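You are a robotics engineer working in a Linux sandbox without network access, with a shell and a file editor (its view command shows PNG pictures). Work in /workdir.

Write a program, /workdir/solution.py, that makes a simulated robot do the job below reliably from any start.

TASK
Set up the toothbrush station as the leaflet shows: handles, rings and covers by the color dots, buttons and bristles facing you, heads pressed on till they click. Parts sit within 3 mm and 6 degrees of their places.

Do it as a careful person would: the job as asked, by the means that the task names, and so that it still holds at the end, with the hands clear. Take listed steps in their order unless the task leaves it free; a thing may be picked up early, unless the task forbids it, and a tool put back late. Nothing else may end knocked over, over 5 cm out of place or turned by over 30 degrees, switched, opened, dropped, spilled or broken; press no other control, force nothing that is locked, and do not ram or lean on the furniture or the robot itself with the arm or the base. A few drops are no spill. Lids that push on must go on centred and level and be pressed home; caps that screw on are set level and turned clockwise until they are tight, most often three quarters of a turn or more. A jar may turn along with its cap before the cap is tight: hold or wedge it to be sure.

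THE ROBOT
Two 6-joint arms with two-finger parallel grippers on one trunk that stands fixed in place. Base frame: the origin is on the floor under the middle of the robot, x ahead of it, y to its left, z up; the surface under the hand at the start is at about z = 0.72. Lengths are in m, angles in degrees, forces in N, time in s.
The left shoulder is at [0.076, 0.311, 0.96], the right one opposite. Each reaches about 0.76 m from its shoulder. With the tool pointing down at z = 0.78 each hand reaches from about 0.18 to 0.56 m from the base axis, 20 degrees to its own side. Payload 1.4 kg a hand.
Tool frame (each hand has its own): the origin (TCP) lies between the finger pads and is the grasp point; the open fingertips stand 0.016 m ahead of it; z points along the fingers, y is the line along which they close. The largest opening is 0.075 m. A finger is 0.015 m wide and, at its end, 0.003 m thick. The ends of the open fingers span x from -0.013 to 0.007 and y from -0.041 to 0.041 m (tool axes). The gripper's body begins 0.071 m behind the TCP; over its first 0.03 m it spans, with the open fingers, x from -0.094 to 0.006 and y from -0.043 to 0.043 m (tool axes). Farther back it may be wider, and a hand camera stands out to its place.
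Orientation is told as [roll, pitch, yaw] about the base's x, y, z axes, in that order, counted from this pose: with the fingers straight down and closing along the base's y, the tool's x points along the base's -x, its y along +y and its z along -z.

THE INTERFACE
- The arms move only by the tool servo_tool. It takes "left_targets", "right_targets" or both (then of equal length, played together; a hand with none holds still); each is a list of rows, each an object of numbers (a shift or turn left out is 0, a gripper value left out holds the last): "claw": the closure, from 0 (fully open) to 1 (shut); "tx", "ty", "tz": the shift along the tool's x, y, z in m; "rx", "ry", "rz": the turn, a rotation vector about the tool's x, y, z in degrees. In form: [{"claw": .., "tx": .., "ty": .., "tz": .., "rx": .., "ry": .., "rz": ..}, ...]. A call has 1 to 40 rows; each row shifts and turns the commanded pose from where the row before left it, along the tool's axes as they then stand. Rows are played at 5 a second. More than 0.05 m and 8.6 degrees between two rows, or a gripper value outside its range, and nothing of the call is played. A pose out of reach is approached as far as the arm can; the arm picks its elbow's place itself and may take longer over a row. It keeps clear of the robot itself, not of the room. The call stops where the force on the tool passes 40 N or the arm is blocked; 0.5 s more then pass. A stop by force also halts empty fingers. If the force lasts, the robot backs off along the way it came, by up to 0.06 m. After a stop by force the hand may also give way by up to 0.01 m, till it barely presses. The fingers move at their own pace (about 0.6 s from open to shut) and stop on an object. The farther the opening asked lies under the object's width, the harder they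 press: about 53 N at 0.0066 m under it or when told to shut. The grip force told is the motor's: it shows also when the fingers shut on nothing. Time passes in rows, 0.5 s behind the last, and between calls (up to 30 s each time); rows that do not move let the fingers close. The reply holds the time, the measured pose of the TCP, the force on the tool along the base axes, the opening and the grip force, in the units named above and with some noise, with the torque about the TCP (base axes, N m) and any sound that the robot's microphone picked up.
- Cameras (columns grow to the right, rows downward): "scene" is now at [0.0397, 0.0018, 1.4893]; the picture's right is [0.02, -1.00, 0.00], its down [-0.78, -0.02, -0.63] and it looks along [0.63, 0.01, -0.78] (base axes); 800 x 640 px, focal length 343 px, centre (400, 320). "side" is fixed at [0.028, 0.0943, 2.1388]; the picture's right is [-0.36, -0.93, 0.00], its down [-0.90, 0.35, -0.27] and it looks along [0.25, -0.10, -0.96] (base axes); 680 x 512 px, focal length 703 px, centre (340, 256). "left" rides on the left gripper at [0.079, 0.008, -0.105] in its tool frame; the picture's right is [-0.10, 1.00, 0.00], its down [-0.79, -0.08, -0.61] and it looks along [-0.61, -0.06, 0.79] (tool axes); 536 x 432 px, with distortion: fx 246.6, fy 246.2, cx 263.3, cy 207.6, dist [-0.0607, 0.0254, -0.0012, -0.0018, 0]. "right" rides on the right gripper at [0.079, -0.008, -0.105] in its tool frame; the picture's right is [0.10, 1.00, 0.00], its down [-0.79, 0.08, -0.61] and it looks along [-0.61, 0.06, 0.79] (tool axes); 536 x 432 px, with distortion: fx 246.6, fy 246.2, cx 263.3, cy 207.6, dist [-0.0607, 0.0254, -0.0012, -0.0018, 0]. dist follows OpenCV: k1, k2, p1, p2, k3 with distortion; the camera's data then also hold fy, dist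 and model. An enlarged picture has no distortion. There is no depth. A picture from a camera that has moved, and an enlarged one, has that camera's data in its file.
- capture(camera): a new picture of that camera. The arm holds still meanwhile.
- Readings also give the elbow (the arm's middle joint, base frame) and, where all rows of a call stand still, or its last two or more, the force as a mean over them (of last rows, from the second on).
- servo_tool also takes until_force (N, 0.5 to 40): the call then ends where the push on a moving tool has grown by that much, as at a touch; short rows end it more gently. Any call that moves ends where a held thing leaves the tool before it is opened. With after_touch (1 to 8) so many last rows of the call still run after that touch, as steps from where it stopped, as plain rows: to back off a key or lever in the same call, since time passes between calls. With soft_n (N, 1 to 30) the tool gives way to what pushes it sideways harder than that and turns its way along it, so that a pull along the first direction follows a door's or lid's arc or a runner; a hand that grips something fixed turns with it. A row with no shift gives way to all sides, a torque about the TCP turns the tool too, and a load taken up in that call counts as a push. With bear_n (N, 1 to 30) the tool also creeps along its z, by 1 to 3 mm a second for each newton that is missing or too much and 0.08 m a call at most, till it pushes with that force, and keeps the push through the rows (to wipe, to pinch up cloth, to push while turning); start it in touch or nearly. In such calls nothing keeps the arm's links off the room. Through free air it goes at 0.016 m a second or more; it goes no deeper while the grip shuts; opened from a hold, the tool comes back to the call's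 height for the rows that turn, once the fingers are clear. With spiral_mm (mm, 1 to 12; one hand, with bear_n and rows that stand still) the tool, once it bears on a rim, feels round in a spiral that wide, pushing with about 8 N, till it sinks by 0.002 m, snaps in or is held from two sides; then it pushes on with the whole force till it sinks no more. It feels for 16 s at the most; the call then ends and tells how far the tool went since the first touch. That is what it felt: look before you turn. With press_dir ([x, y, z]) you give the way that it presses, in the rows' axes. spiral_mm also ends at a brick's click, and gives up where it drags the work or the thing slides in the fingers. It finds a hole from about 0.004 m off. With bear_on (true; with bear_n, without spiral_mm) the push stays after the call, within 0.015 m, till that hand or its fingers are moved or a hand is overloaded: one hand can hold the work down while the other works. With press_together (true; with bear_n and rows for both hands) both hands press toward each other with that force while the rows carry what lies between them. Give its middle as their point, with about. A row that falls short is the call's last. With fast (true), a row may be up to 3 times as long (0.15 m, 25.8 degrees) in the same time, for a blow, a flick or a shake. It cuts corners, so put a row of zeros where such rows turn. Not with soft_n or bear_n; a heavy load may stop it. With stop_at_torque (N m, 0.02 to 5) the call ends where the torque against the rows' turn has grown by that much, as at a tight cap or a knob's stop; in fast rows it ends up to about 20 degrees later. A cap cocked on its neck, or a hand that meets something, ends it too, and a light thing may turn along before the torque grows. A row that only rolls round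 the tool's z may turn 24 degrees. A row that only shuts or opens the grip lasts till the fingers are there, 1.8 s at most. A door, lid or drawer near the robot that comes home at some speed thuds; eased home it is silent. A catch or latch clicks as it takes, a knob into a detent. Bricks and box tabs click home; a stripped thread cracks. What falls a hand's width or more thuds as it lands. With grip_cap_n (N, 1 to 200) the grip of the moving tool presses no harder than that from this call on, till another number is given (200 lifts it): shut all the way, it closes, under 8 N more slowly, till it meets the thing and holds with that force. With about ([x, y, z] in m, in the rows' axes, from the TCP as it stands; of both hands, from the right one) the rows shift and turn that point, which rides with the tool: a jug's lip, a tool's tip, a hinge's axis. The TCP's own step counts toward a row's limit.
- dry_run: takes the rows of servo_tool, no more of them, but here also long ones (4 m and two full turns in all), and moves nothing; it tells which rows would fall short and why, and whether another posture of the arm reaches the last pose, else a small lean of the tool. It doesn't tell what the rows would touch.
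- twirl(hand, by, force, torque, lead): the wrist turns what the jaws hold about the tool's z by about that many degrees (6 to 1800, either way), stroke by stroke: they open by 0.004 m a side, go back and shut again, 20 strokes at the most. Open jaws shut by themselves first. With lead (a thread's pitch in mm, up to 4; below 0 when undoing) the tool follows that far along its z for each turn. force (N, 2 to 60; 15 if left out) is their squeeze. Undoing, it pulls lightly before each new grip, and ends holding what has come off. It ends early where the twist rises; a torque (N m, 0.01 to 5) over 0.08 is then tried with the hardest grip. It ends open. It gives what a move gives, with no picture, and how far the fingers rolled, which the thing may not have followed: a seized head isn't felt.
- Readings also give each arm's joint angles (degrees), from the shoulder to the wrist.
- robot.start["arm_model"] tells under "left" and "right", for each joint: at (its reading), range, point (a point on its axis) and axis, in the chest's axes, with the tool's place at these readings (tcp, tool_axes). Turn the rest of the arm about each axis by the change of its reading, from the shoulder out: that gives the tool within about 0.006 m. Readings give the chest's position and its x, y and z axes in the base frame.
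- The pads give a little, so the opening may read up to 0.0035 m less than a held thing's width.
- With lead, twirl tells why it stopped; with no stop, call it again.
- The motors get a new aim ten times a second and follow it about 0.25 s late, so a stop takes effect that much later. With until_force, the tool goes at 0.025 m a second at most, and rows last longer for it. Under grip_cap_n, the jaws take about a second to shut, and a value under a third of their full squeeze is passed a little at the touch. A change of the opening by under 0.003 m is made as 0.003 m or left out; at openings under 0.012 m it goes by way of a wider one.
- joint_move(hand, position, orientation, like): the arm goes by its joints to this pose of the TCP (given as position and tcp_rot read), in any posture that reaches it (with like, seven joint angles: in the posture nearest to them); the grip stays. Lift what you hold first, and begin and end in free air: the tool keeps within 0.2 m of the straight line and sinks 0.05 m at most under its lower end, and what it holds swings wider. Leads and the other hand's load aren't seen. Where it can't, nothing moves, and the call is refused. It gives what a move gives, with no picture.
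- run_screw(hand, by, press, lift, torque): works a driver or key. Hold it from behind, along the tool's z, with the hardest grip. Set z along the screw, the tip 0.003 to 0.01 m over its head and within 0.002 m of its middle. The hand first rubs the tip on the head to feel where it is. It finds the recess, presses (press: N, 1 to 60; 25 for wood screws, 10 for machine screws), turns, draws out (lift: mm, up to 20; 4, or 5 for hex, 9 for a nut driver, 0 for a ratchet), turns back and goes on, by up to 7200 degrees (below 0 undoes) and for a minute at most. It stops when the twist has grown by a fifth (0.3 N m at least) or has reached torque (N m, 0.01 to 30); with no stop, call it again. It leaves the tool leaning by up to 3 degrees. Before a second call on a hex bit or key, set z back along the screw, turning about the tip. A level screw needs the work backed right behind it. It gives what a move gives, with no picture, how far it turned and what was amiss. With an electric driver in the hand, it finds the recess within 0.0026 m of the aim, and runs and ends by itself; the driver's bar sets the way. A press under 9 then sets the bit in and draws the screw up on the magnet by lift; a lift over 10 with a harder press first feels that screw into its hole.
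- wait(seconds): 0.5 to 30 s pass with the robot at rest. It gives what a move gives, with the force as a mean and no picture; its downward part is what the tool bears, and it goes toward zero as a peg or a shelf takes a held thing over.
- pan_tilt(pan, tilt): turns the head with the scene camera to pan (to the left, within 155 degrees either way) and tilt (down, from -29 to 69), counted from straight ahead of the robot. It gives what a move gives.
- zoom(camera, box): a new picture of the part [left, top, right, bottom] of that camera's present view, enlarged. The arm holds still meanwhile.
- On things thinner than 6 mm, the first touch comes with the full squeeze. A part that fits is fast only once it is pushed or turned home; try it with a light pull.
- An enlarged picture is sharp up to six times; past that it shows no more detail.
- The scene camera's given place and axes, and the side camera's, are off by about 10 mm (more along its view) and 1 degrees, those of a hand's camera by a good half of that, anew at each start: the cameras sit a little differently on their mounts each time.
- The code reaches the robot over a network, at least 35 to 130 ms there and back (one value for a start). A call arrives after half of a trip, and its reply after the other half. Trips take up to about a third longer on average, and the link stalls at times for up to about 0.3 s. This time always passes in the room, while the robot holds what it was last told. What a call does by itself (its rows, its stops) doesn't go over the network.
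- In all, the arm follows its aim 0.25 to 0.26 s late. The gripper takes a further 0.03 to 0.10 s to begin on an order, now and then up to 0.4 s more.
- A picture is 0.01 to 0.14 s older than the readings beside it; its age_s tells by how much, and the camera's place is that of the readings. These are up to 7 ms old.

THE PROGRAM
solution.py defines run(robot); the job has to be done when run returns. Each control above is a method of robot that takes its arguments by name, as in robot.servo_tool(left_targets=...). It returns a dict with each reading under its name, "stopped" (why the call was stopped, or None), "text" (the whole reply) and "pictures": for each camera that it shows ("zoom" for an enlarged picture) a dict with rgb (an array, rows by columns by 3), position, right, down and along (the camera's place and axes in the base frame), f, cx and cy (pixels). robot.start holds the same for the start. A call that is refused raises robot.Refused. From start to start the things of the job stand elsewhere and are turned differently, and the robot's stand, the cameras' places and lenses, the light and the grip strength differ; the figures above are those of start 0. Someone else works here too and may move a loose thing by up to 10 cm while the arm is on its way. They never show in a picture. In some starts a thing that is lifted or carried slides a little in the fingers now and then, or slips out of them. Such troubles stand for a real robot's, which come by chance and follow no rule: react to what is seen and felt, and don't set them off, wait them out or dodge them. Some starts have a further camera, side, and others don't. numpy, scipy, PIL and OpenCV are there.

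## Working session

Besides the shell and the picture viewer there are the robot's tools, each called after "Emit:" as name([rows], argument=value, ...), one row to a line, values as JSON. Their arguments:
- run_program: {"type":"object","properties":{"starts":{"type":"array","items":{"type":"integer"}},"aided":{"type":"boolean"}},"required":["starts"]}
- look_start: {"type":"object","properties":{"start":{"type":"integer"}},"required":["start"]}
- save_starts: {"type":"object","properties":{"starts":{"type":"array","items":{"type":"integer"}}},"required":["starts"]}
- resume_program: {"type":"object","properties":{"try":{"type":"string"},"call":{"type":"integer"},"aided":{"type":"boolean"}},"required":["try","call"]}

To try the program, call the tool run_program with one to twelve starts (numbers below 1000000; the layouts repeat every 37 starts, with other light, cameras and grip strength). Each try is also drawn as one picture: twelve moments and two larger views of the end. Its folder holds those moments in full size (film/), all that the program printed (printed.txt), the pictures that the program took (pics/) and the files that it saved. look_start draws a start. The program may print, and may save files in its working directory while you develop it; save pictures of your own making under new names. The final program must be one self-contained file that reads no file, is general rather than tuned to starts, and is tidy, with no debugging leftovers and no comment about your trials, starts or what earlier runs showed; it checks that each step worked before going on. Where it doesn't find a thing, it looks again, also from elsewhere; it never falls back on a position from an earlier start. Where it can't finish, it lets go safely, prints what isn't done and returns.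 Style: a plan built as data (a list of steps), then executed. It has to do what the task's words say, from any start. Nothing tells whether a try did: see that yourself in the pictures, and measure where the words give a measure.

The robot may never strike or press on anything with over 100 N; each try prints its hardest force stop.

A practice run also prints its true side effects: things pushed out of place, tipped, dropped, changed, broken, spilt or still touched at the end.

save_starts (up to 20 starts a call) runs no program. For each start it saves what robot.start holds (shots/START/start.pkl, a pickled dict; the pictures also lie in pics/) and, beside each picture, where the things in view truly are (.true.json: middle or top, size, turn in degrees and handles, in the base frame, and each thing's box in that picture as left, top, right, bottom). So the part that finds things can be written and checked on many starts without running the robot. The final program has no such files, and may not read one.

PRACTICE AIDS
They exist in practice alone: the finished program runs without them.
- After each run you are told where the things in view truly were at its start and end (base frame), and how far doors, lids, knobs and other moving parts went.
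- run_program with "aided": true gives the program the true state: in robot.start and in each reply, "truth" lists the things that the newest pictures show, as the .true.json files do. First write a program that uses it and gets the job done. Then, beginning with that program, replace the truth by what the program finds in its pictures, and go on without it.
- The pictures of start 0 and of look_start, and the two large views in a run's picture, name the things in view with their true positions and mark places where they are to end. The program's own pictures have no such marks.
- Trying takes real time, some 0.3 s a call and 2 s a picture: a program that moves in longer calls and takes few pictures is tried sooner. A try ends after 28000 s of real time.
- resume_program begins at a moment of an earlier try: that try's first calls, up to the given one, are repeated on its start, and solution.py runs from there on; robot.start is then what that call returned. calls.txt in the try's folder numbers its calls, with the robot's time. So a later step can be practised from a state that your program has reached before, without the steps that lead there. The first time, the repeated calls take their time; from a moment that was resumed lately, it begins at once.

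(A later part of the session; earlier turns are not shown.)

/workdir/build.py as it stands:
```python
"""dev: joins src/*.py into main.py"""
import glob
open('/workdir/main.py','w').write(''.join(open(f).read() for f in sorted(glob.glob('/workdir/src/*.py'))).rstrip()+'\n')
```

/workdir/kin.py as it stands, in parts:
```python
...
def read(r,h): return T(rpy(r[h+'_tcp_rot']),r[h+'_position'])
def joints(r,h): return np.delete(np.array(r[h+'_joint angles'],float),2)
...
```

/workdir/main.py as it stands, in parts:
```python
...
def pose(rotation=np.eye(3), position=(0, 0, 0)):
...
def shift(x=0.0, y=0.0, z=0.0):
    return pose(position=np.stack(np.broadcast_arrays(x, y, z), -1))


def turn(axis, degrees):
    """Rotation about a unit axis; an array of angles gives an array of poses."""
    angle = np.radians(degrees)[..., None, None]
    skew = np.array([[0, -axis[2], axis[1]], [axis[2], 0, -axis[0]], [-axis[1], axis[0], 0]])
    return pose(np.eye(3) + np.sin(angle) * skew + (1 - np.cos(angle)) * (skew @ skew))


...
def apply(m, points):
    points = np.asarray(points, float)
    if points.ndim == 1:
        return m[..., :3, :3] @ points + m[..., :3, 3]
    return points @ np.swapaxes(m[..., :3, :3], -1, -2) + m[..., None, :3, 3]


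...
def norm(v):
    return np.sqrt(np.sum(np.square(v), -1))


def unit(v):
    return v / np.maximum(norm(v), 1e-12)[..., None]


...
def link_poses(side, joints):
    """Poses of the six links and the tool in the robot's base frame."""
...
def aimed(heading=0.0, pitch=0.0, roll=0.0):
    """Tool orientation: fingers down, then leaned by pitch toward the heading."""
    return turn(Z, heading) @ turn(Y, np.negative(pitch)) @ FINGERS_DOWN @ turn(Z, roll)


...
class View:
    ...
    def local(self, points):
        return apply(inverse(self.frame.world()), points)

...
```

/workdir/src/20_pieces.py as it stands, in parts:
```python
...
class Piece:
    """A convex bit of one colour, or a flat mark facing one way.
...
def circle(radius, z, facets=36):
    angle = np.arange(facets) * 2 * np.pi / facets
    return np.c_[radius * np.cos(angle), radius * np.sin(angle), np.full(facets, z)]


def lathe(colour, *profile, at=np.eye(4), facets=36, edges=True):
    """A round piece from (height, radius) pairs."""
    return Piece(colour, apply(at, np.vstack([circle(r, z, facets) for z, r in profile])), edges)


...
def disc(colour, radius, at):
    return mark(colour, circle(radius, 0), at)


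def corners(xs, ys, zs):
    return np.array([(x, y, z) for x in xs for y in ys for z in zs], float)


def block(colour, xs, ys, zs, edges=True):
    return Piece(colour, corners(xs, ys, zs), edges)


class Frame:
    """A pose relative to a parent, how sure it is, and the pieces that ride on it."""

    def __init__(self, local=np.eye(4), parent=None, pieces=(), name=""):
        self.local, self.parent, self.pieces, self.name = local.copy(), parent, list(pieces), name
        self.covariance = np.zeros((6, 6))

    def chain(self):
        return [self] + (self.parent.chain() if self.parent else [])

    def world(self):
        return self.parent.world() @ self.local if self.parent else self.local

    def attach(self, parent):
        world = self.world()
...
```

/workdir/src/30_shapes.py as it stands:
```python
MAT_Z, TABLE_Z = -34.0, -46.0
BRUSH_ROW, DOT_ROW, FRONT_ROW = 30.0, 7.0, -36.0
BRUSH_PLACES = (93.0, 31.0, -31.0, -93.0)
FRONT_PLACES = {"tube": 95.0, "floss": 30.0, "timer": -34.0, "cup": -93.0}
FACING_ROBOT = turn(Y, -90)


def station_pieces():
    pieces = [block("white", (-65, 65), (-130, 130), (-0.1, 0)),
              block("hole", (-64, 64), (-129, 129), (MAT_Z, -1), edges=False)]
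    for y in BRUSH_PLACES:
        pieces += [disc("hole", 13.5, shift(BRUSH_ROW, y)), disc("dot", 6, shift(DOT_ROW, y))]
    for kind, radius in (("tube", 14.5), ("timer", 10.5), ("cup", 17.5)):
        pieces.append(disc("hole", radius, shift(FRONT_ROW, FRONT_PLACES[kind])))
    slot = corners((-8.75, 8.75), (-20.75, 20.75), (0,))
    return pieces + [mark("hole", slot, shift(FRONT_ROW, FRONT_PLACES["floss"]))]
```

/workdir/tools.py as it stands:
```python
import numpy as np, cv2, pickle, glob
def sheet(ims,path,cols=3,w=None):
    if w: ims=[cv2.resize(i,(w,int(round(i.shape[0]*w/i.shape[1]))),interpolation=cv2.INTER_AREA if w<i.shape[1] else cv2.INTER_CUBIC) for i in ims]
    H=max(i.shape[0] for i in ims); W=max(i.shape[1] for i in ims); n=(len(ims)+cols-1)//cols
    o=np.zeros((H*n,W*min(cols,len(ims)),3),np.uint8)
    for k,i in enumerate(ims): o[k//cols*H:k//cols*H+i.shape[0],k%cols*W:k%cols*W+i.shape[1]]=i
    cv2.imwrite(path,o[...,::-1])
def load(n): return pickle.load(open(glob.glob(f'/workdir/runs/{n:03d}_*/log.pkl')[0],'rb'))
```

View /workdir/tmp/a.png

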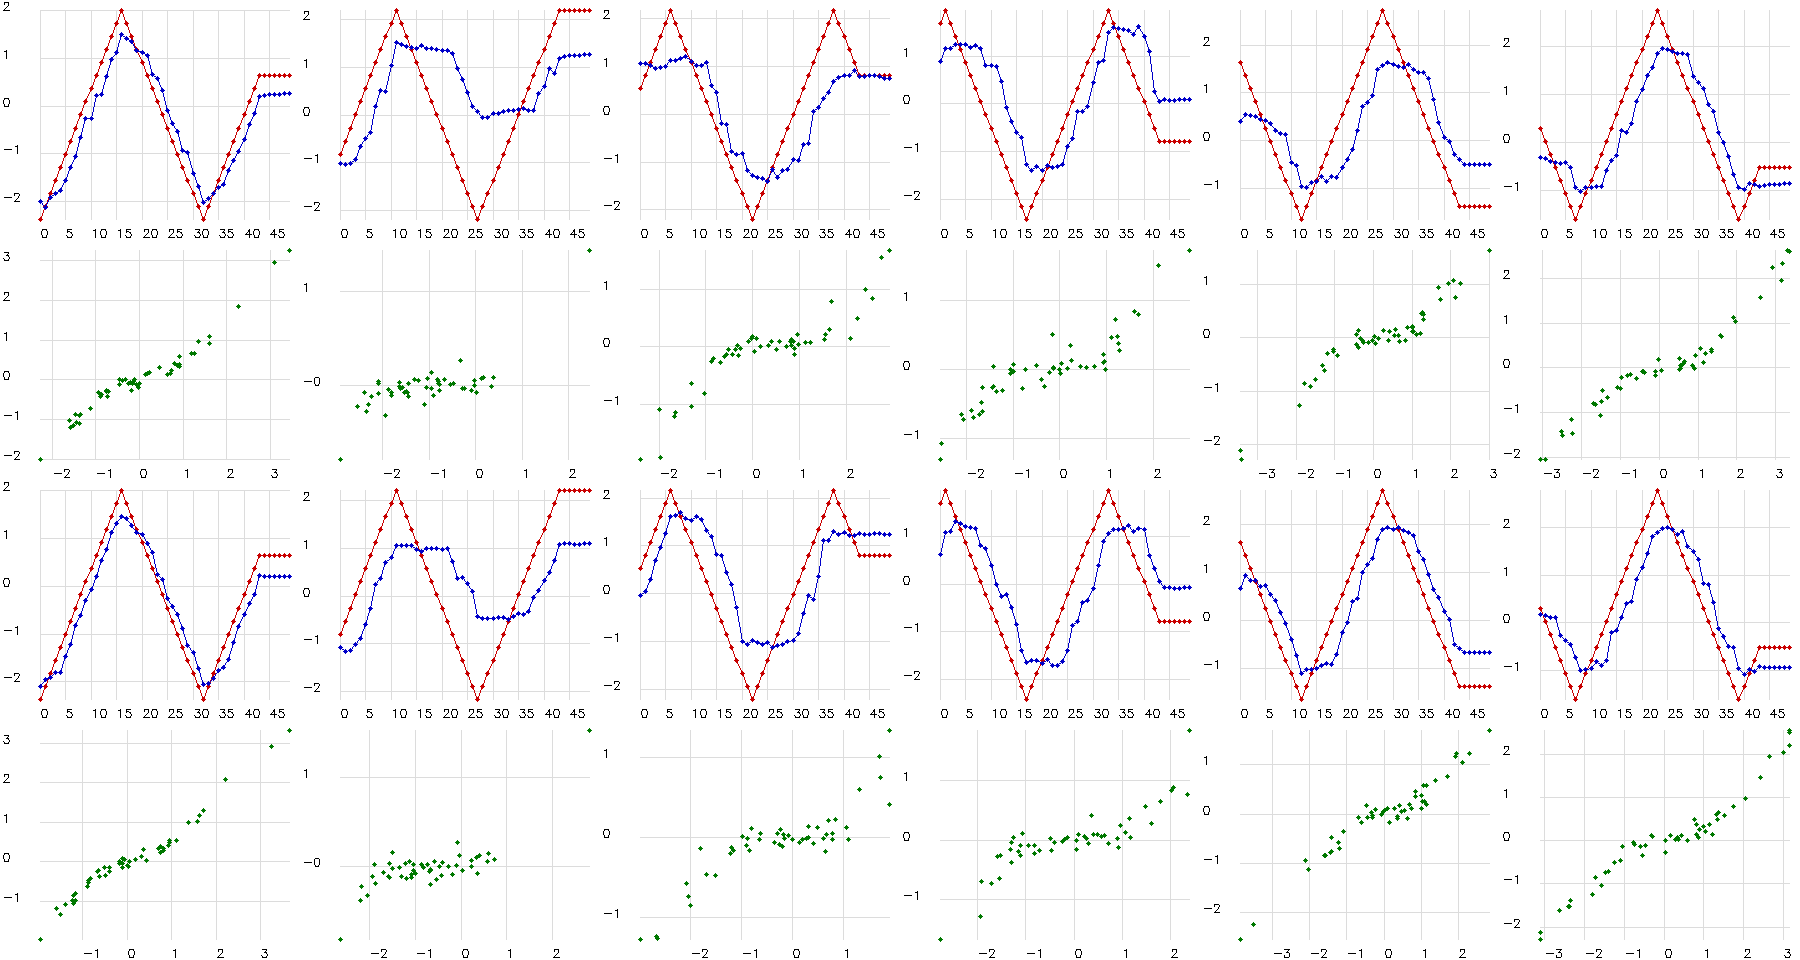

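```bash
cd /workdir && cat > tmp/a.py <<'E'
import sys; sys.path.insert(0,'/workdir')
from dv import *; import kin
def jac(side,q):
    L=link_poses(side,q); ax=np.array([-side*L[0][:3,2],L[1][:3,1],L[2][:3,1],L[3][:3,1],-side*L[4][:3,0],-side*L[5][:3,2]]); p=np.array([l[:3,3] for l in L[:6]])
    return np.c_[np.cross(ax,L[6][:3,3]-p)/1e3,ax].T
for s in(0,3,8):
    R=pickle.load(open(f'runs/006_start{s}/rec.pkl','rb'))
    if s==0: print(R[0][2], R[60][2])
    C=np.array([r[1][-1] for r in R]); Q=np.array([kin.joints(r[2],'left') for r in R]); Q2=np.array([kin.ik('left',kin.read(r[2],'left')) for r in R])
    tau=np.array([jac(1,q).T@np.r_[r[2]['left_contact_force'],r[2]['left_torque']] for q,r in zip(Q,R)])
    print('ik-vs-joints',(Q-Q2).mean(0),(Q-Q2).std(0))
    for j in range(6):
        A=np.c_[np.radians(C-Q)[:,j],np.ones(len(Q))]; x=np.linalg.lstsq(A,tau[:,j],rcond=None)[0]; print(s,j,x,'res',(A@x-tau[:,j]).std().round(3),end=' | ')
    print()
E
python tmp/a.py
```

```text
{'time_s': 5.4, 'left_position': [0.402, 0.0279, 0.8983], 'left_tcp_rot': [0.4, -18.8, -29.2], 'left_contact_force': [-1.3, 1.6, -1.3], 'left_torque': [-0.1, -0.01, -0.06], 'left_grip_width': 0.075, 'left_finger_force': 0.0, 'left_joint angles': [38.9, 30.6, 0.0, 83.9, 47.0, 93.6, 9.2], 'left_elbow': [0.18, 0.2029, 1.1869], "left joints allow a turn about the tool's z of": [130.0, -110.0]} {'time_s': 55.5, 'left_position': [0.398, 0.0059, 0.8886], 'left_tcp_rot': [-0.6, -20.1, -30.6], 'left_contact_force': [2.1, -3.1, -0.2], 'left_torque': [0.05, 0.02, -0.05], 'left_grip_width': 0.075, 'left_finger_force': 0.1, 'left_joint angles': [41.2, 32.1, 0.0, 84.0, 43.9, 93.0, 9.9], 'left_elbow': [0.181, 0.194, 1.1839], "left joints allow a turn about the tool's z of": [130.0, -110.0]}
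ik-vs-joints [-0.   -0.    0.   -0.01 -0.    0.01] [0.03 0.04 0.07 0.06 0.05 0.04]
0 0 [-30.95   0.05] res 0.235 | 0 1 [-6.45  0.14] res 0.59 | 0 2 [-67.88   0.52] res 0.601 | 0 3 [-28.97  -0.1 ] res 0.611 | 0 4 [-6.08  0.  ] res 0.117 | 0 5 [-4.29  0.  ] res 0.05 | 
ik-vs-joints [ 0.01 -0.    0.    0.    0.    0.01] [0.04 0.04 0.06 0.05 0.05 0.05]
3 0 [-24.57   0.05] res 0.216 | 3 1 [-16.02   0.04] res 0.543 | 3 2 [-60.99  -0.11] res 0.502 | 3 3 [-24.84  -0.06] res 0.523 | 3 4 [-5.07 -0.  ] res 0.105 | 3 5 [-4.49  0.01] res 0.052 | 
ik-vs-joints [ 0.    0.   -0.01  0.01 -0.    0.  ] [0.03 0.04 0.06 0.05 0.05 0.05]
8 0 [-22.91  -0.01] res 0.24 | 8 1 [-6.45  0.12] res 0.607 | 8 2 [-67.72   0.39] res 0.621 | 8 3 [-28.23  -0.09] res 0.687 | 8 4 [-3.43  0.02] res 0.104 | 8 5 [-4.17 -0.  ] res 0.043 | 
```

```bash
cd /workdir/src && python - <<'E'
s=open('20_pieces.py').read()
s=s.replace('''class Frame:
    """A pose relative to a parent, how sure it is, and the pieces that ride on it."""

    def __init__(self, local=np.eye(4), parent=None, pieces=(), name=""):
        self.local, self.parent, self.pieces, self.name = local.copy(), parent, list(pieces), name
''','''class Frame:
    """A pose relative to a parent, how sure it is, and the pieces and solids that ride on it."""

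    def __init__(self, local=np.eye(4), parent=None, pieces=(), solids=()):
        self.local, self.parent = local.copy(), parent
        self.pieces, self.solids = list(pieces), list(solids)
''')
open('20_pieces.py','w').write(s)
E
cat > 25_solids.py <<'E'
# ---------------------------------------------------------------- models for keeping clear

FAR = 40.0


@dataclass
class Solid:
    """A box with rounded upright edges.  Slack says how much nearer than usual one may come."""

    at: np.ndarray
    half: np.ndarray
    rounding: float = 0.0
    slack: float = 0.0

    def moved(self, by):
        return Solid(by @ self.at, self.half, self.rounding, self.slack)

    def distance(self, points):
        over = abs((points - self.at[:3, 3]) @ self.at[:3, :3]) - self.half
        x, y, z = over[..., 0] + self.rounding, over[..., 1] + self.rounding, over[..., 2]
        flat = np.hypot(np.maximum(x, 0), np.maximum(y, 0)) + np.minimum(np.maximum(x, y), 0) - self.rounding
        return np.hypot(np.maximum(flat, 0), np.maximum(z, 0)) + np.minimum(np.maximum(flat, z), 0)

    def balls(self):
        """Balls (x, y, z, radius) that stand in for the solid when it is carried."""
        radius = self.half.min()
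        spans = [np.linspace(radius - half, half - radius, 1 + int(np.ceil(3 * (half - radius) / max(radius, 4))))
                 for half in self.half]
        core = corners(*spans)
        rim = circle(1, 0, 12)[:, :2] * self.half[:2] if self.rounding else corners((-1, 1), (-1, 0, 1), (0,))[:, :2] * self.half[:2]
        ends = np.vstack([np.c_[rim, np.full(len(rim), z)] for z in (-self.half[2], self.half[2])])
        return np.c_[apply(self.at, np.vstack([core, ends])), np.r_[np.full(len(core), radius), np.zeros(len(ends))]]


def box(xs, ys, zs, rounding=0.0, slack=0.0):
    spans = np.array([xs, ys, zs], float)
    return Solid(pose(position=spans.mean(1)), abs(spans[:, 1] - spans[:, 0]) / 2, rounding, slack)


def rod(radius, low, high, slack=0.0):
    return box((-radius, radius), (-radius, radius), (low, high), radius, slack)


def ball_row(start, end, radius, gap=None):
    count = 1 + int(np.ceil(norm(np.subtract(end, start)) / (gap or radius)))
    return np.c_[np.linspace(start, end, count), np.full(count, radius)]


def in_bunches(balls, size=8):
    """Balls grouped with their neighbours, so that most can be ruled out at once."""
    if len(balls) <= size:
        return np.resize(balls, (1, size, 4))
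    ordered = balls[np.argsort(balls[:, np.argmax(np.ptp(balls[:, :3], axis=0))])]
    half = size * max(1, round(len(balls) / size / 2))
    return np.vstack([in_bunches(ordered[:half], size), in_bunches(ordered[half:], size)])


def clearance(placed, solids):
    """Least gap, up to FAR, between the solids and bunches of balls, for each of their poses.

    placed lists pairs of poses (n, 4, 4) and the bunches (m, k, 4) that ride on them.
    """
    gap = np.full(len(placed[0][0]), FAR)
    for poses, bunches in placed:
        middles = bunches[..., :3].mean(1)
        bounds = (norm(bunches[..., :3] - middles[:, None]) + bunches[..., 3]).max(1)
        middle = middles.mean(0)
        bound = (norm(middles - middle) + bounds).max()
        centres, middles = apply(poses, middle), apply(poses, middles)
        for solid in solids:
            near = np.flatnonzero(solid.distance(centres) - bound + solid.slack < gap)
            if len(near):
                row, bunch = np.nonzero(solid.distance(middles[near]) - bounds + solid.slack < gap[near, None])
                points = apply(poses[near[row]], bunches[bunch, :, :3])
                np.minimum.at(gap, near[row], (solid.distance(points) - bunches[bunch, :, 3]).min(1) + solid.slack)
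    return gap


E
cat >> 30_shapes.py <<'E'
def handle_pieces(colour):
    return [lathe(colour, (0, 11.9), (1.1, 13), (2, 13)),
            lathe("white", (2, 13), (26, 13)),
            lathe(colour, (26, 13), (97.5, 13), (120.3, 10.6), (121.5, 9.8)),
            lathe("white", (121.5, 4.2), (128, 4.2), (128.5, 3.7), facets=24),
            lathe("steel", (128.5, 2), (145.5, 2), (146.8, 0.8), facets=16),
            disc("white", 5, shift(-13.55, 0, 84) @ FACING_ROBOT),
            disc("white", 3, shift(-13.55, 0, 68) @ FACING_ROBOT)]


def ring_pieces(colour):
    return [lathe(colour, (0, 9.6), (0.4, 10), (5.6, 10), (6, 9.6)),
            disc("hole", 5.3, shift(z=6)), disc("hole", 5.3, turn(X, 180))]


def rounded_block(xs, ys, zs, radius):
    inner = corners(*[(low + radius, high - radius) for low, high in (xs, ys, zs)])
    outward = unit(corners((-1, 0, 1), (-1, 0, 1), (-1, 0, 1)))
    points = (inner[:, None] + radius * outward).reshape(-1, 3)
    return points[ConvexHull(points).vertices]


def head_pieces(_):
    return [lathe("white", (0, 6.6), (0.7, 7.25), (14, 7.25), (20, 6)),
            lathe("white", (20, 6), (48, 3.6)),
            Piece("white", rounded_block((-1, 4.6), (-5.7, 5.7), (46, 67.5), 2.2)),
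            block("bristle", (-7.85, -1), (-4.3, 4.3), (49.8, 65.2))]


def cover_pieces(colour):
    return [lathe(colour, (0, 12.5), (28, 12.5), (31, 10.5)), disc("hole", 9.9, turn(X, 180))]


def tube_pieces(_):
    crimp = corners((-0.6, 0.6), (-20.4, 20.4), (99,))
    return [lathe("orange", (0, 13.2), (0.8, 14), (22, 14)),
            Piece("white", np.vstack([circle(13.5, 22), crimp]))]


def floss_pieces(_):
    return [Piece("purple", np.vstack([corners((-7.9, 7.9), (-19.6, 19.6), (0, 45)),
                                       corners((-7.5, 7.5), (-15.5, 15.5), (50,))]))]


def timer_pieces(_):
    return [lathe("red", (0, 9.1), (0.9, 10), (8, 10)), lathe("red", (62, 10), (69.1, 10), (70, 9.1)),
            lathe("sand", (8, 6), (24, 6), (35, 0.8), facets=16)]


def cup_pieces(_):
    return [lathe("teal", (0, 16.5), (0.5, 17), (24, 17)), lathe("teal", (24, 17), (48, 20.1)),
            disc("hole", 18.55, shift(z=48))]


# Cross-sections of a finger: z, front x, back x, inner y and outer y, counted from the pad.
FINGER = np.array([[16, 5.2, -4.6, 0, 2.0], [14.8, 6, -5.9, 0, 2.7], [-6, 6, -24, 0.1, 6.0],
                   [-30, 6.2, -46, 1.9, 14.7], [-45, 6.4, -67, 2.8, 21], [-54, 6.4, -94, 3, 24],
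                   [-70, 6.4, -94, 3, 24]])
WIDEST = 75.0


def finger_pieces(side):
    cuts = [corners((front, back), (side * inner, side * outer), (z,)) for z, front, back, inner, outer in FINGER]
    return [Piece("dark", np.vstack(cuts[:3])), Piece("dark", np.vstack(cuts[2:4])),
            Piece("dark", np.vstack(cuts[3:5]), edges=False), Piece("dark", np.vstack(cuts[4:]), edges=False)]


def finger_balls(side):
    rows, z = [], 14.7
    while z > -68:
        front, back, inner, outer = (np.interp(-z, -FINGER[:, 0], column) for column in FINGER[:, 1:].T)
        radius, y = (outer - inner) / 2, side * (outer + inner) / 2
        rows.append(ball_row((front - radius, y, z), (back + radius, y, z), radius * 1.1, max(4, radius * 1.1)))
        z -= max(3.5, radius * 1.1)
    return np.vstack(rows)


def link_pieces():
    """Rough hulls of the links and the gripper's body, which hide things from the cameras."""
    def hull(*spans):
        return block("dark", *spans, edges=False)
    return [[], [hull((-42, 42), (-48, 48), (-40, 305))], [hull((-102, 30), (-42, 42), (-30, 280))],
            [hull((-48, 48), (-42, 42), (-36, 110))], [hull((-48, 48), (-36, 36), (-36, 50))], [],
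            [hull((-95, 7), (-46, 46), (-100, -62)), hull((-95, -12), (-32, 32), (-170, -100)),
             hull((-14, 76), (-12, 12), (-136, -118))]]


def link_balls(side):
    """Balls around the forearm, the wrist, and the gripper's body with its camera, by link."""
    body = [ball_row((x, -30, -82), (x, 30, -82), 21) for x in (-80, -56, -32, -8)]
    body += [ball_row((-44, 0, -110), (-44, 0, -165), 33), ball_row((-80, 0, -105), (-80, 0, -125), 22),
             ball_row((-10, 5 * side, -126), (75, 5 * side, -126), 10), [[88, 7 * side, -120, 22]]]
    return {2: ball_row((-60, 0, 40), (-60, 0, 245), 44), 3: ball_row((0, 0, 0), (0, 0, 74), 50),
            6: np.vstack(body)}


E
cd .. && python build.py && cat > tmp/a.py <<'E'
import sys; sys.path.insert(0,'/workdir')
from dv import *
fb=finger_balls(1); print(len(fb),in_bunches(fb).shape,{k:len(v) for k,v in link_balls(1).items()},len(rod(13,0,120).balls()),len(box((-8,8),(-20,20),(0,50)).balls()),len(rod(10,0,6).balls()))
rng=np.random.default_rng(0)
P=shift(rng.uniform(-100,200,2000),rng.uniform(-300,300,2000),rng.uniform(0,100,2000))@aimed(rng.uniform(-90,90,2000),rng.uniform(0,50,2000))
S=[rod(12,0,60).moved(shift(*rng.uniform(-100,200,2),-34)) for _ in range(40)]+[box((-200,600),(-600,600),(-100,-46))]
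B=np.vstack([fb+[0,20,0,0],finger_balls(-1)-[0,20,0,0],link_balls(1)[6]]); G=in_bunches(B)
t=time.time(); c=clearance([(P,G)],S); print(time.time()-t)
t=time.time(); X_=apply(P,B[:,:3]); c2=np.minimum(40,np.min([(s.distance(X_)-B[:,3]).min(1) for s in S],0)); print(time.time()-t,abs(c-c2).max())
E
python tmp/a.py
```

```text
108 (14, 8, 4) {2: 6, 3: 3, 6: 32} 36 60 73
0.11314845085144043
0.9288389682769775 0.0
```

```bash
cd /workdir; ls; ls src runs tmp; cat build.py; wc -l src/*
```

```text
__pycache__
build.py
cal0.py
dev.py
dv.py
kin.py
main.py
pics
runs
shots
solution.py
src
start0
tmp
tools.py
vis.py
runs:
001_start0
003_start0
004_start0
005_start0
006_start0
006_start3
006_start8
007_start0
008_start0

src:
10_geometry.py
20_pieces.py
25_solids.py
30_shapes.py
35_colour.py
40_fitting.py

tmp:
a.png
a.py
b.png
cams4.pkl
err1.py
fit1.py
fit2.py
fit3.py
fit4.py
fitbase.py
fitkin.py
grip0.npy
grip1.npy
hull.py
layouts.py
leaf.png
plot.py
rect.py
scen.py
scen2.py
shapefit.py
st1.py
st2.py
st3.py
starts.png
"""dev: joins src/*.py into main.py"""
import glob
open('/workdir/main.py','w').write(''.join(open(f).read() for f in sorted(glob.glob('/workdir/src/*.py'))).rstrip()+'\n')
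  150 src/10_geometry.py
  100 src/20_pieces.py
   78 src/25_solids.py
  114 src/30_shapes.py
    7 src/35_colour.py
  205 src/40_fitting.py
  654 total
```

```bash
cd /workdir; cat src/10_geometry.py src/20_pieces.py src/25_solids.py
```

```text
"""Sets up the toothbrush station with two arms and their cameras.

Lengths are in mm, angles in degrees, forces in N.  Poses are 4x4 matrices in the
station's frame: origin in the middle of its top, x away from the robot, z up.
"""
from dataclasses import dataclass, field

import cv2
import numpy as np
from scipy.spatial import ConvexHull

cv2.setNumThreads(1)


class Trouble(Exception):
    """An action did not work out; its step may be tried again."""


# ---------------------------------------------------------------- rigid motions

X, Y, Z = np.eye(3)


def pose(rotation=np.eye(3), position=(0, 0, 0)):
    rotation, position = np.asarray(rotation), np.asarray(position)
    result = np.zeros(np.broadcast_shapes(rotation.shape[:-2], position.shape[:-1]) + (4, 4))
    result[..., :3, :3] = rotation
    result[..., :3, 3] = position
    result[..., 3, 3] = 1
    return result


def shift(x=0.0, y=0.0, z=0.0):
    return pose(position=np.stack(np.broadcast_arrays(x, y, z), -1))


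def turn(axis, degrees):
    """Rotation about a unit axis; an array of angles gives an array of poses."""
    angle = np.radians(degrees)[..., None, None]
    skew = np.array([[0, -axis[2], axis[1]], [axis[2], 0, -axis[0]], [-axis[1], axis[0], 0]])
    return pose(np.eye(3) + np.sin(angle) * skew + (1 - np.cos(angle)) * (skew @ skew))


def inverse(m):
    back = np.swapaxes(m[..., :3, :3], -1, -2)
    return pose(back, -(back @ m[..., :3, 3:])[..., 0])


def apply(m, points):
    points = np.asarray(points, float)
    if points.ndim == 1:
        return m[..., :3, :3] @ points + m[..., :3, 3]
    return points @ np.swapaxes(m[..., :3, :3], -1, -2) + m[..., None, :3, 3]


def from_twist(twist):
    """Pose of a shift followed by a rotation vector in degrees."""
    return pose(cv2.Rodrigues(np.radians(twist[3:]))[0], twist[:3])


def to_twist(m):
    r = m[:3, :3]
    vector = np.array([r[2, 1] - r[1, 2], r[0, 2] - r[2, 0], r[1, 0] - r[0, 1]]) / 2
    sine, cosine = norm(vector), (np.trace(r) - 1) / 2
    if cosine < -0.9:
        vector = cv2.Rodrigues(r.copy())[0][:, 0]
    elif sine > 1e-12:
        vector *= np.arctan2(sine, cosine) / sine
    return np.r_[m[:3, 3], np.degrees(vector)]


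def norm(v):
    return np.sqrt(np.sum(np.square(v), -1))


def unit(v):
    return v / np.maximum(norm(v), 1e-12)[..., None]


def angle_between(a, b):
    return np.degrees(np.arccos(np.clip(np.sum(unit(a) * unit(b), -1), -1, 1)))


def wrap(degrees, period=360):
    return (degrees + period / 2) % period - period / 2


def between(a, b, share):
    return a @ from_twist(to_twist(inverse(a) @ b) * share)


def swing(source, target):
    """The least rotation that takes one direction to another."""
    return turn(unit(np.cross(source, target)), angle_between(source, target))


# ---------------------------------------------------------------- arm kinematics

SIDES = {"left": 1, "right": -1}
SHOULDER = np.array([60.0, 300.0, 960.0])
SHOULDER_OFFSET, UPPER_ARM, FOREARM, ELBOW_OFFSET, WRIST = 20.0, 264.0, 245.0, 60.0, 74.4
TOOL = np.array([44.0, 0.0, 165.9])
JOINT_RANGE = np.array([[-148, 173], [-88, 118], [2, 175], [-88, 88], [2, 178], [-118, 118]])
FINGERS_DOWN = turn(Y, 180)


def link_poses(side, joints):
    """Poses of the six links and the tool in the robot's base frame."""
    q = np.moveaxis(np.asarray(joints, float), -1, 0)
    links = [shift(*SHOULDER * (1, side, 1)) @ turn(Z, -side * q[0])]
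    for step in (shift(x=SHOULDER_OFFSET) @ turn(Y, q[1]),
                 shift(z=UPPER_ARM) @ turn(Y, q[2]),
                 shift(-ELBOW_OFFSET, 0, FOREARM) @ turn(Y, q[3]),
                 shift(z=WRIST) @ turn(X, -side * (q[4] - 90)),
                 turn(Z, -side * q[5]),
                 shift(*TOOL)):
        links.append(links[-1] @ step)
    return links


def solve_joints(side, tool):
    """Joint angles for tool poses in the base frame; NaN where the arm is too short."""
    wrist = apply(tool, -TOOL) - SHOULDER * (1, side, 1)
    yaw = np.arctan2(wrist[..., 1], wrist[..., 0])
    r = turn(Z, -np.degrees(yaw)) @ tool
    sway = np.arcsin(np.clip(-r[..., 1, 2], -1, 1))
    pitch = np.arctan2(r[..., 0, 2], r[..., 2, 2]) % (2 * np.pi)
    roll = np.arctan2(r[..., 1, 0], r[..., 1, 1])
    out = norm(wrist[..., :2]) - SHOULDER_OFFSET - WRIST * np.sin(pitch)
    up = wrist[..., 2] - WRIST * np.cos(pitch)
    forearm = np.hypot(FOREARM, ELBOW_OFFSET)
    cosine = (out ** 2 + up ** 2 - UPPER_ARM ** 2 - forearm ** 2) / (2 * UPPER_ARM * forearm)
    bend = np.where(abs(cosine) <= 1, np.arccos(np.clip(cosine, -1, 1)), np.nan)
    lift = np.arctan2(out, up) - np.arctan2(forearm * np.sin(bend), UPPER_ARM + forearm * np.cos(bend))
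    elbow = bend + np.arctan2(ELBOW_OFFSET, FOREARM)
    return np.degrees(np.stack([-side * yaw, lift, elbow, pitch - lift - elbow,
                                np.pi / 2 - side * sway, -side * roll], -1))


def joint_margin(joints):
    """Degrees left to the nearest joint limit."""
    margin = np.minimum(joints - JOINT_RANGE[:, 0], JOINT_RANGE[:, 1] - joints).min(-1)
    return np.nan_to_num(margin, nan=-99.0)


def aimed(heading=0.0, pitch=0.0, roll=0.0):
    """Tool orientation: fingers down, then leaned by pitch toward the heading."""
    return turn(Z, heading) @ turn(Y, np.negative(pitch)) @ FINGERS_DOWN @ turn(Z, roll)


# ---------------------------------------------------------------- models for seeing

class Piece:
    """A convex bit of one colour, or a flat mark facing one way.

    Pieces without edges are never fitted; they only hide what lies behind them.
    """

    def __init__(self, colour, points, edges=True, facing=None):
        self.colour, self.edges, self.facing = colour, edges, facing
        self.points = np.asarray(points, float)
        self.planes = np.unique(ConvexHull(self.points).equations.round(4), axis=0)
        self.centre = (self.points.min(0) + self.points.max(0)) / 2
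        self.radius = norm(self.points - self.centre).max()

    def entry(self, eye, rays):
        """Distance along each unit ray at which it enters the piece; inf on a miss."""
        depth = np.full(len(rays), np.inf)
        along = rays @ (self.centre - eye)
        near = np.flatnonzero(norm(self.centre - eye) ** 2 - along ** 2 < self.radius ** 2)
        if len(near):
            slope = rays[near] @ self.planes[:, :3].T + 1e-12
            cut = -(self.planes[:, :3] @ eye + self.planes[:, 3]) / slope
            enter = np.where(slope < 0, cut, 0).max(1)
            leave = np.where(slope > 0, cut, np.inf).min(1)
            depth[near] = np.where(enter < leave, enter, np.inf)
        return depth

    def shows(self, eye):
        return self.facing is None or unit(eye - self.centre) @ self.facing > 0.1

    def rim(self, eye):
        """Indices of the corners on the outline as seen from the eye, in order."""
        ahead = -self.planes[np.argmax(self.planes[:, :3] @ eye + self.planes[:, 3]), :3]
        right = unit(np.cross(ahead, np.eye(3)[np.argmin(abs(ahead))]))
        flat = (self.points - eye) @ np.c_[right, np.cross(ahead, right), ahead]
        flat = flat[:, :2] / np.maximum(flat[:, 2:], 1e-6)
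        return cv2.convexHull((flat - flat.mean(0)).astype(np.float32), returnPoints=False)[:, 0]


def circle(radius, z, facets=36):
    angle = np.arange(facets) * 2 * np.pi / facets
    return np.c_[radius * np.cos(angle), radius * np.sin(angle), np.full(facets, z)]


def lathe(colour, *profile, at=np.eye(4), facets=36, edges=True):
    """A round piece from (height, radius) pairs."""
    return Piece(colour, apply(at, np.vstack([circle(r, z, facets) for z, r in profile])), edges)


def mark(colour, outline, at):
    points = np.vstack([outline, outline + 0.05 * Z])
    return Piece(colour, apply(at, points), facing=at[:3, 2])


def disc(colour, radius, at):
    return mark(colour, circle(radius, 0), at)


def corners(xs, ys, zs):
    return np.array([(x, y, z) for x in xs for y in ys for z in zs], float)


def block(colour, xs, ys, zs, edges=True):
    return Piece(colour, corners(xs, ys, zs), edges)


class Frame:
    """A pose relative to a parent, how sure it is, and the pieces and solids that ride on it."""

    def __init__(self, local=np.eye(4), parent=None, pieces=(), solids=()):
        self.local, self.parent = local.copy(), parent
        self.pieces, self.solids = list(pieces), list(solids)
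        self.covariance = np.zeros((6, 6))

    def chain(self):
        return [self] + (self.parent.chain() if self.parent else [])

    def world(self):
        return self.parent.world() @ self.local if self.parent else self.local

    def attach(self, parent):
        world = self.world()
        self.parent = parent
        self.local = inverse(parent.world()) @ world if parent else world

    def doubt(self, shifts, turns, axes=None, about=(0, 0, 0)):
        """Add uncertainty, given along world axes (or others) about a point of the frame."""
        axes = np.eye(3) if axes is None else axes[:3, :3]
        back = self.world()[:3, :3].T @ axes
        lever = np.radians(np.cross(about, back.T).T)
        spread = np.block([[back, lever], [np.zeros((3, 3)), back]])
        spread = spread * np.r_[np.broadcast_to(shifts, 3), np.broadcast_to(turns, 3)]
        self.covariance = self.covariance + spread @ spread.T

    def reset(self, local, shifts, turns, **where):
        self.local, self.covariance = local.copy(), np.zeros((6, 6))
        self.doubt(shifts, turns, **where)


# ---------------------------------------------------------------- models for keeping clear

FAR = 40.0


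@dataclass
class Solid:
    """A box with rounded upright edges.  Slack says how much nearer than usual one may come."""

    at: np.ndarray
    half: np.ndarray
    rounding: float = 0.0
    slack: float = 0.0

    def moved(self, by):
        return Solid(by @ self.at, self.half, self.rounding, self.slack)

    def distance(self, points):
        over = abs((points - self.at[:3, 3]) @ self.at[:3, :3]) - self.half
        x, y, z = over[..., 0] + self.rounding, over[..., 1] + self.rounding, over[..., 2]
        flat = np.hypot(np.maximum(x, 0), np.maximum(y, 0)) + np.minimum(np.maximum(x, y), 0) - self.rounding
        return np.hypot(np.maximum(flat, 0), np.maximum(z, 0)) + np.minimum(np.maximum(flat, z), 0)

    def balls(self):
        """Balls (x, y, z, radius) that stand in for the solid when it is carried."""
        radius = self.half.min()
        spans = [np.linspace(radius - half, half - radius, 1 + int(np.ceil(3 * (half - radius) / max(radius, 4))))
                 for half in self.half]
        core = corners(*spans)
        rim = circle(1, 0, 12)[:, :2] * self.half[:2] if self.rounding else corners((-1, 1), (-1, 0, 1), (0,))[:, :2] * self.half[:2]
        ends = np.vstack([np.c_[rim, np.full(len(rim), z)] for z in (-self.half[2], self.half[2])])
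        return np.c_[apply(self.at, np.vstack([core, ends])), np.r_[np.full(len(core), radius), np.zeros(len(ends))]]


def box(xs, ys, zs, rounding=0.0, slack=0.0):
    spans = np.array([xs, ys, zs], float)
    return Solid(pose(position=spans.mean(1)), abs(spans[:, 1] - spans[:, 0]) / 2, rounding, slack)


def rod(radius, low, high, slack=0.0):
    return box((-radius, radius), (-radius, radius), (low, high), radius, slack)


def ball_row(start, end, radius, gap=None):
    count = 1 + int(np.ceil(norm(np.subtract(end, start)) / (gap or radius)))
    return np.c_[np.linspace(start, end, count), np.full(count, radius)]


def in_bunches(balls, size=8):
    """Balls grouped with their neighbours, so that most can be ruled out at once."""
    if len(balls) <= size:
        return np.resize(balls, (1, size, 4))
    ordered = balls[np.argsort(balls[:, np.argmax(np.ptp(balls[:, :3], axis=0))])]
    half = size * max(1, round(len(balls) / size / 2))
    return np.vstack([in_bunches(ordered[:half], size), in_bunches(ordered[half:], size)])


def clearance(placed, solids):
    """Least gap, up to FAR, between the solids and bunches of balls, for each of their poses.

    placed lists pairs of poses (n, 4, 4) and the bunches (m, k, 4) that ride on them.
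    """
    gap = np.full(len(placed[0][0]), FAR)
    for poses, bunches in placed:
        middles = bunches[..., :3].mean(1)
        bounds = (norm(bunches[..., :3] - middles[:, None]) + bunches[..., 3]).max(1)
        middle = middles.mean(0)
        bound = (norm(middles - middle) + bounds).max()
        centres, middles = apply(poses, middle), apply(poses, middles)
        for solid in solids:
            near = np.flatnonzero(solid.distance(centres) - bound + solid.slack < gap)
            if len(near):
                row, bunch = np.nonzero(solid.distance(middles[near]) - bounds + solid.slack < gap[near, None])
                points = apply(poses[near[row]], bunches[bunch, :, :3])
                np.minimum.at(gap, near[row], (solid.distance(points) - bunches[bunch, :, 3]).min(1) + solid.slack)
    return gap
```

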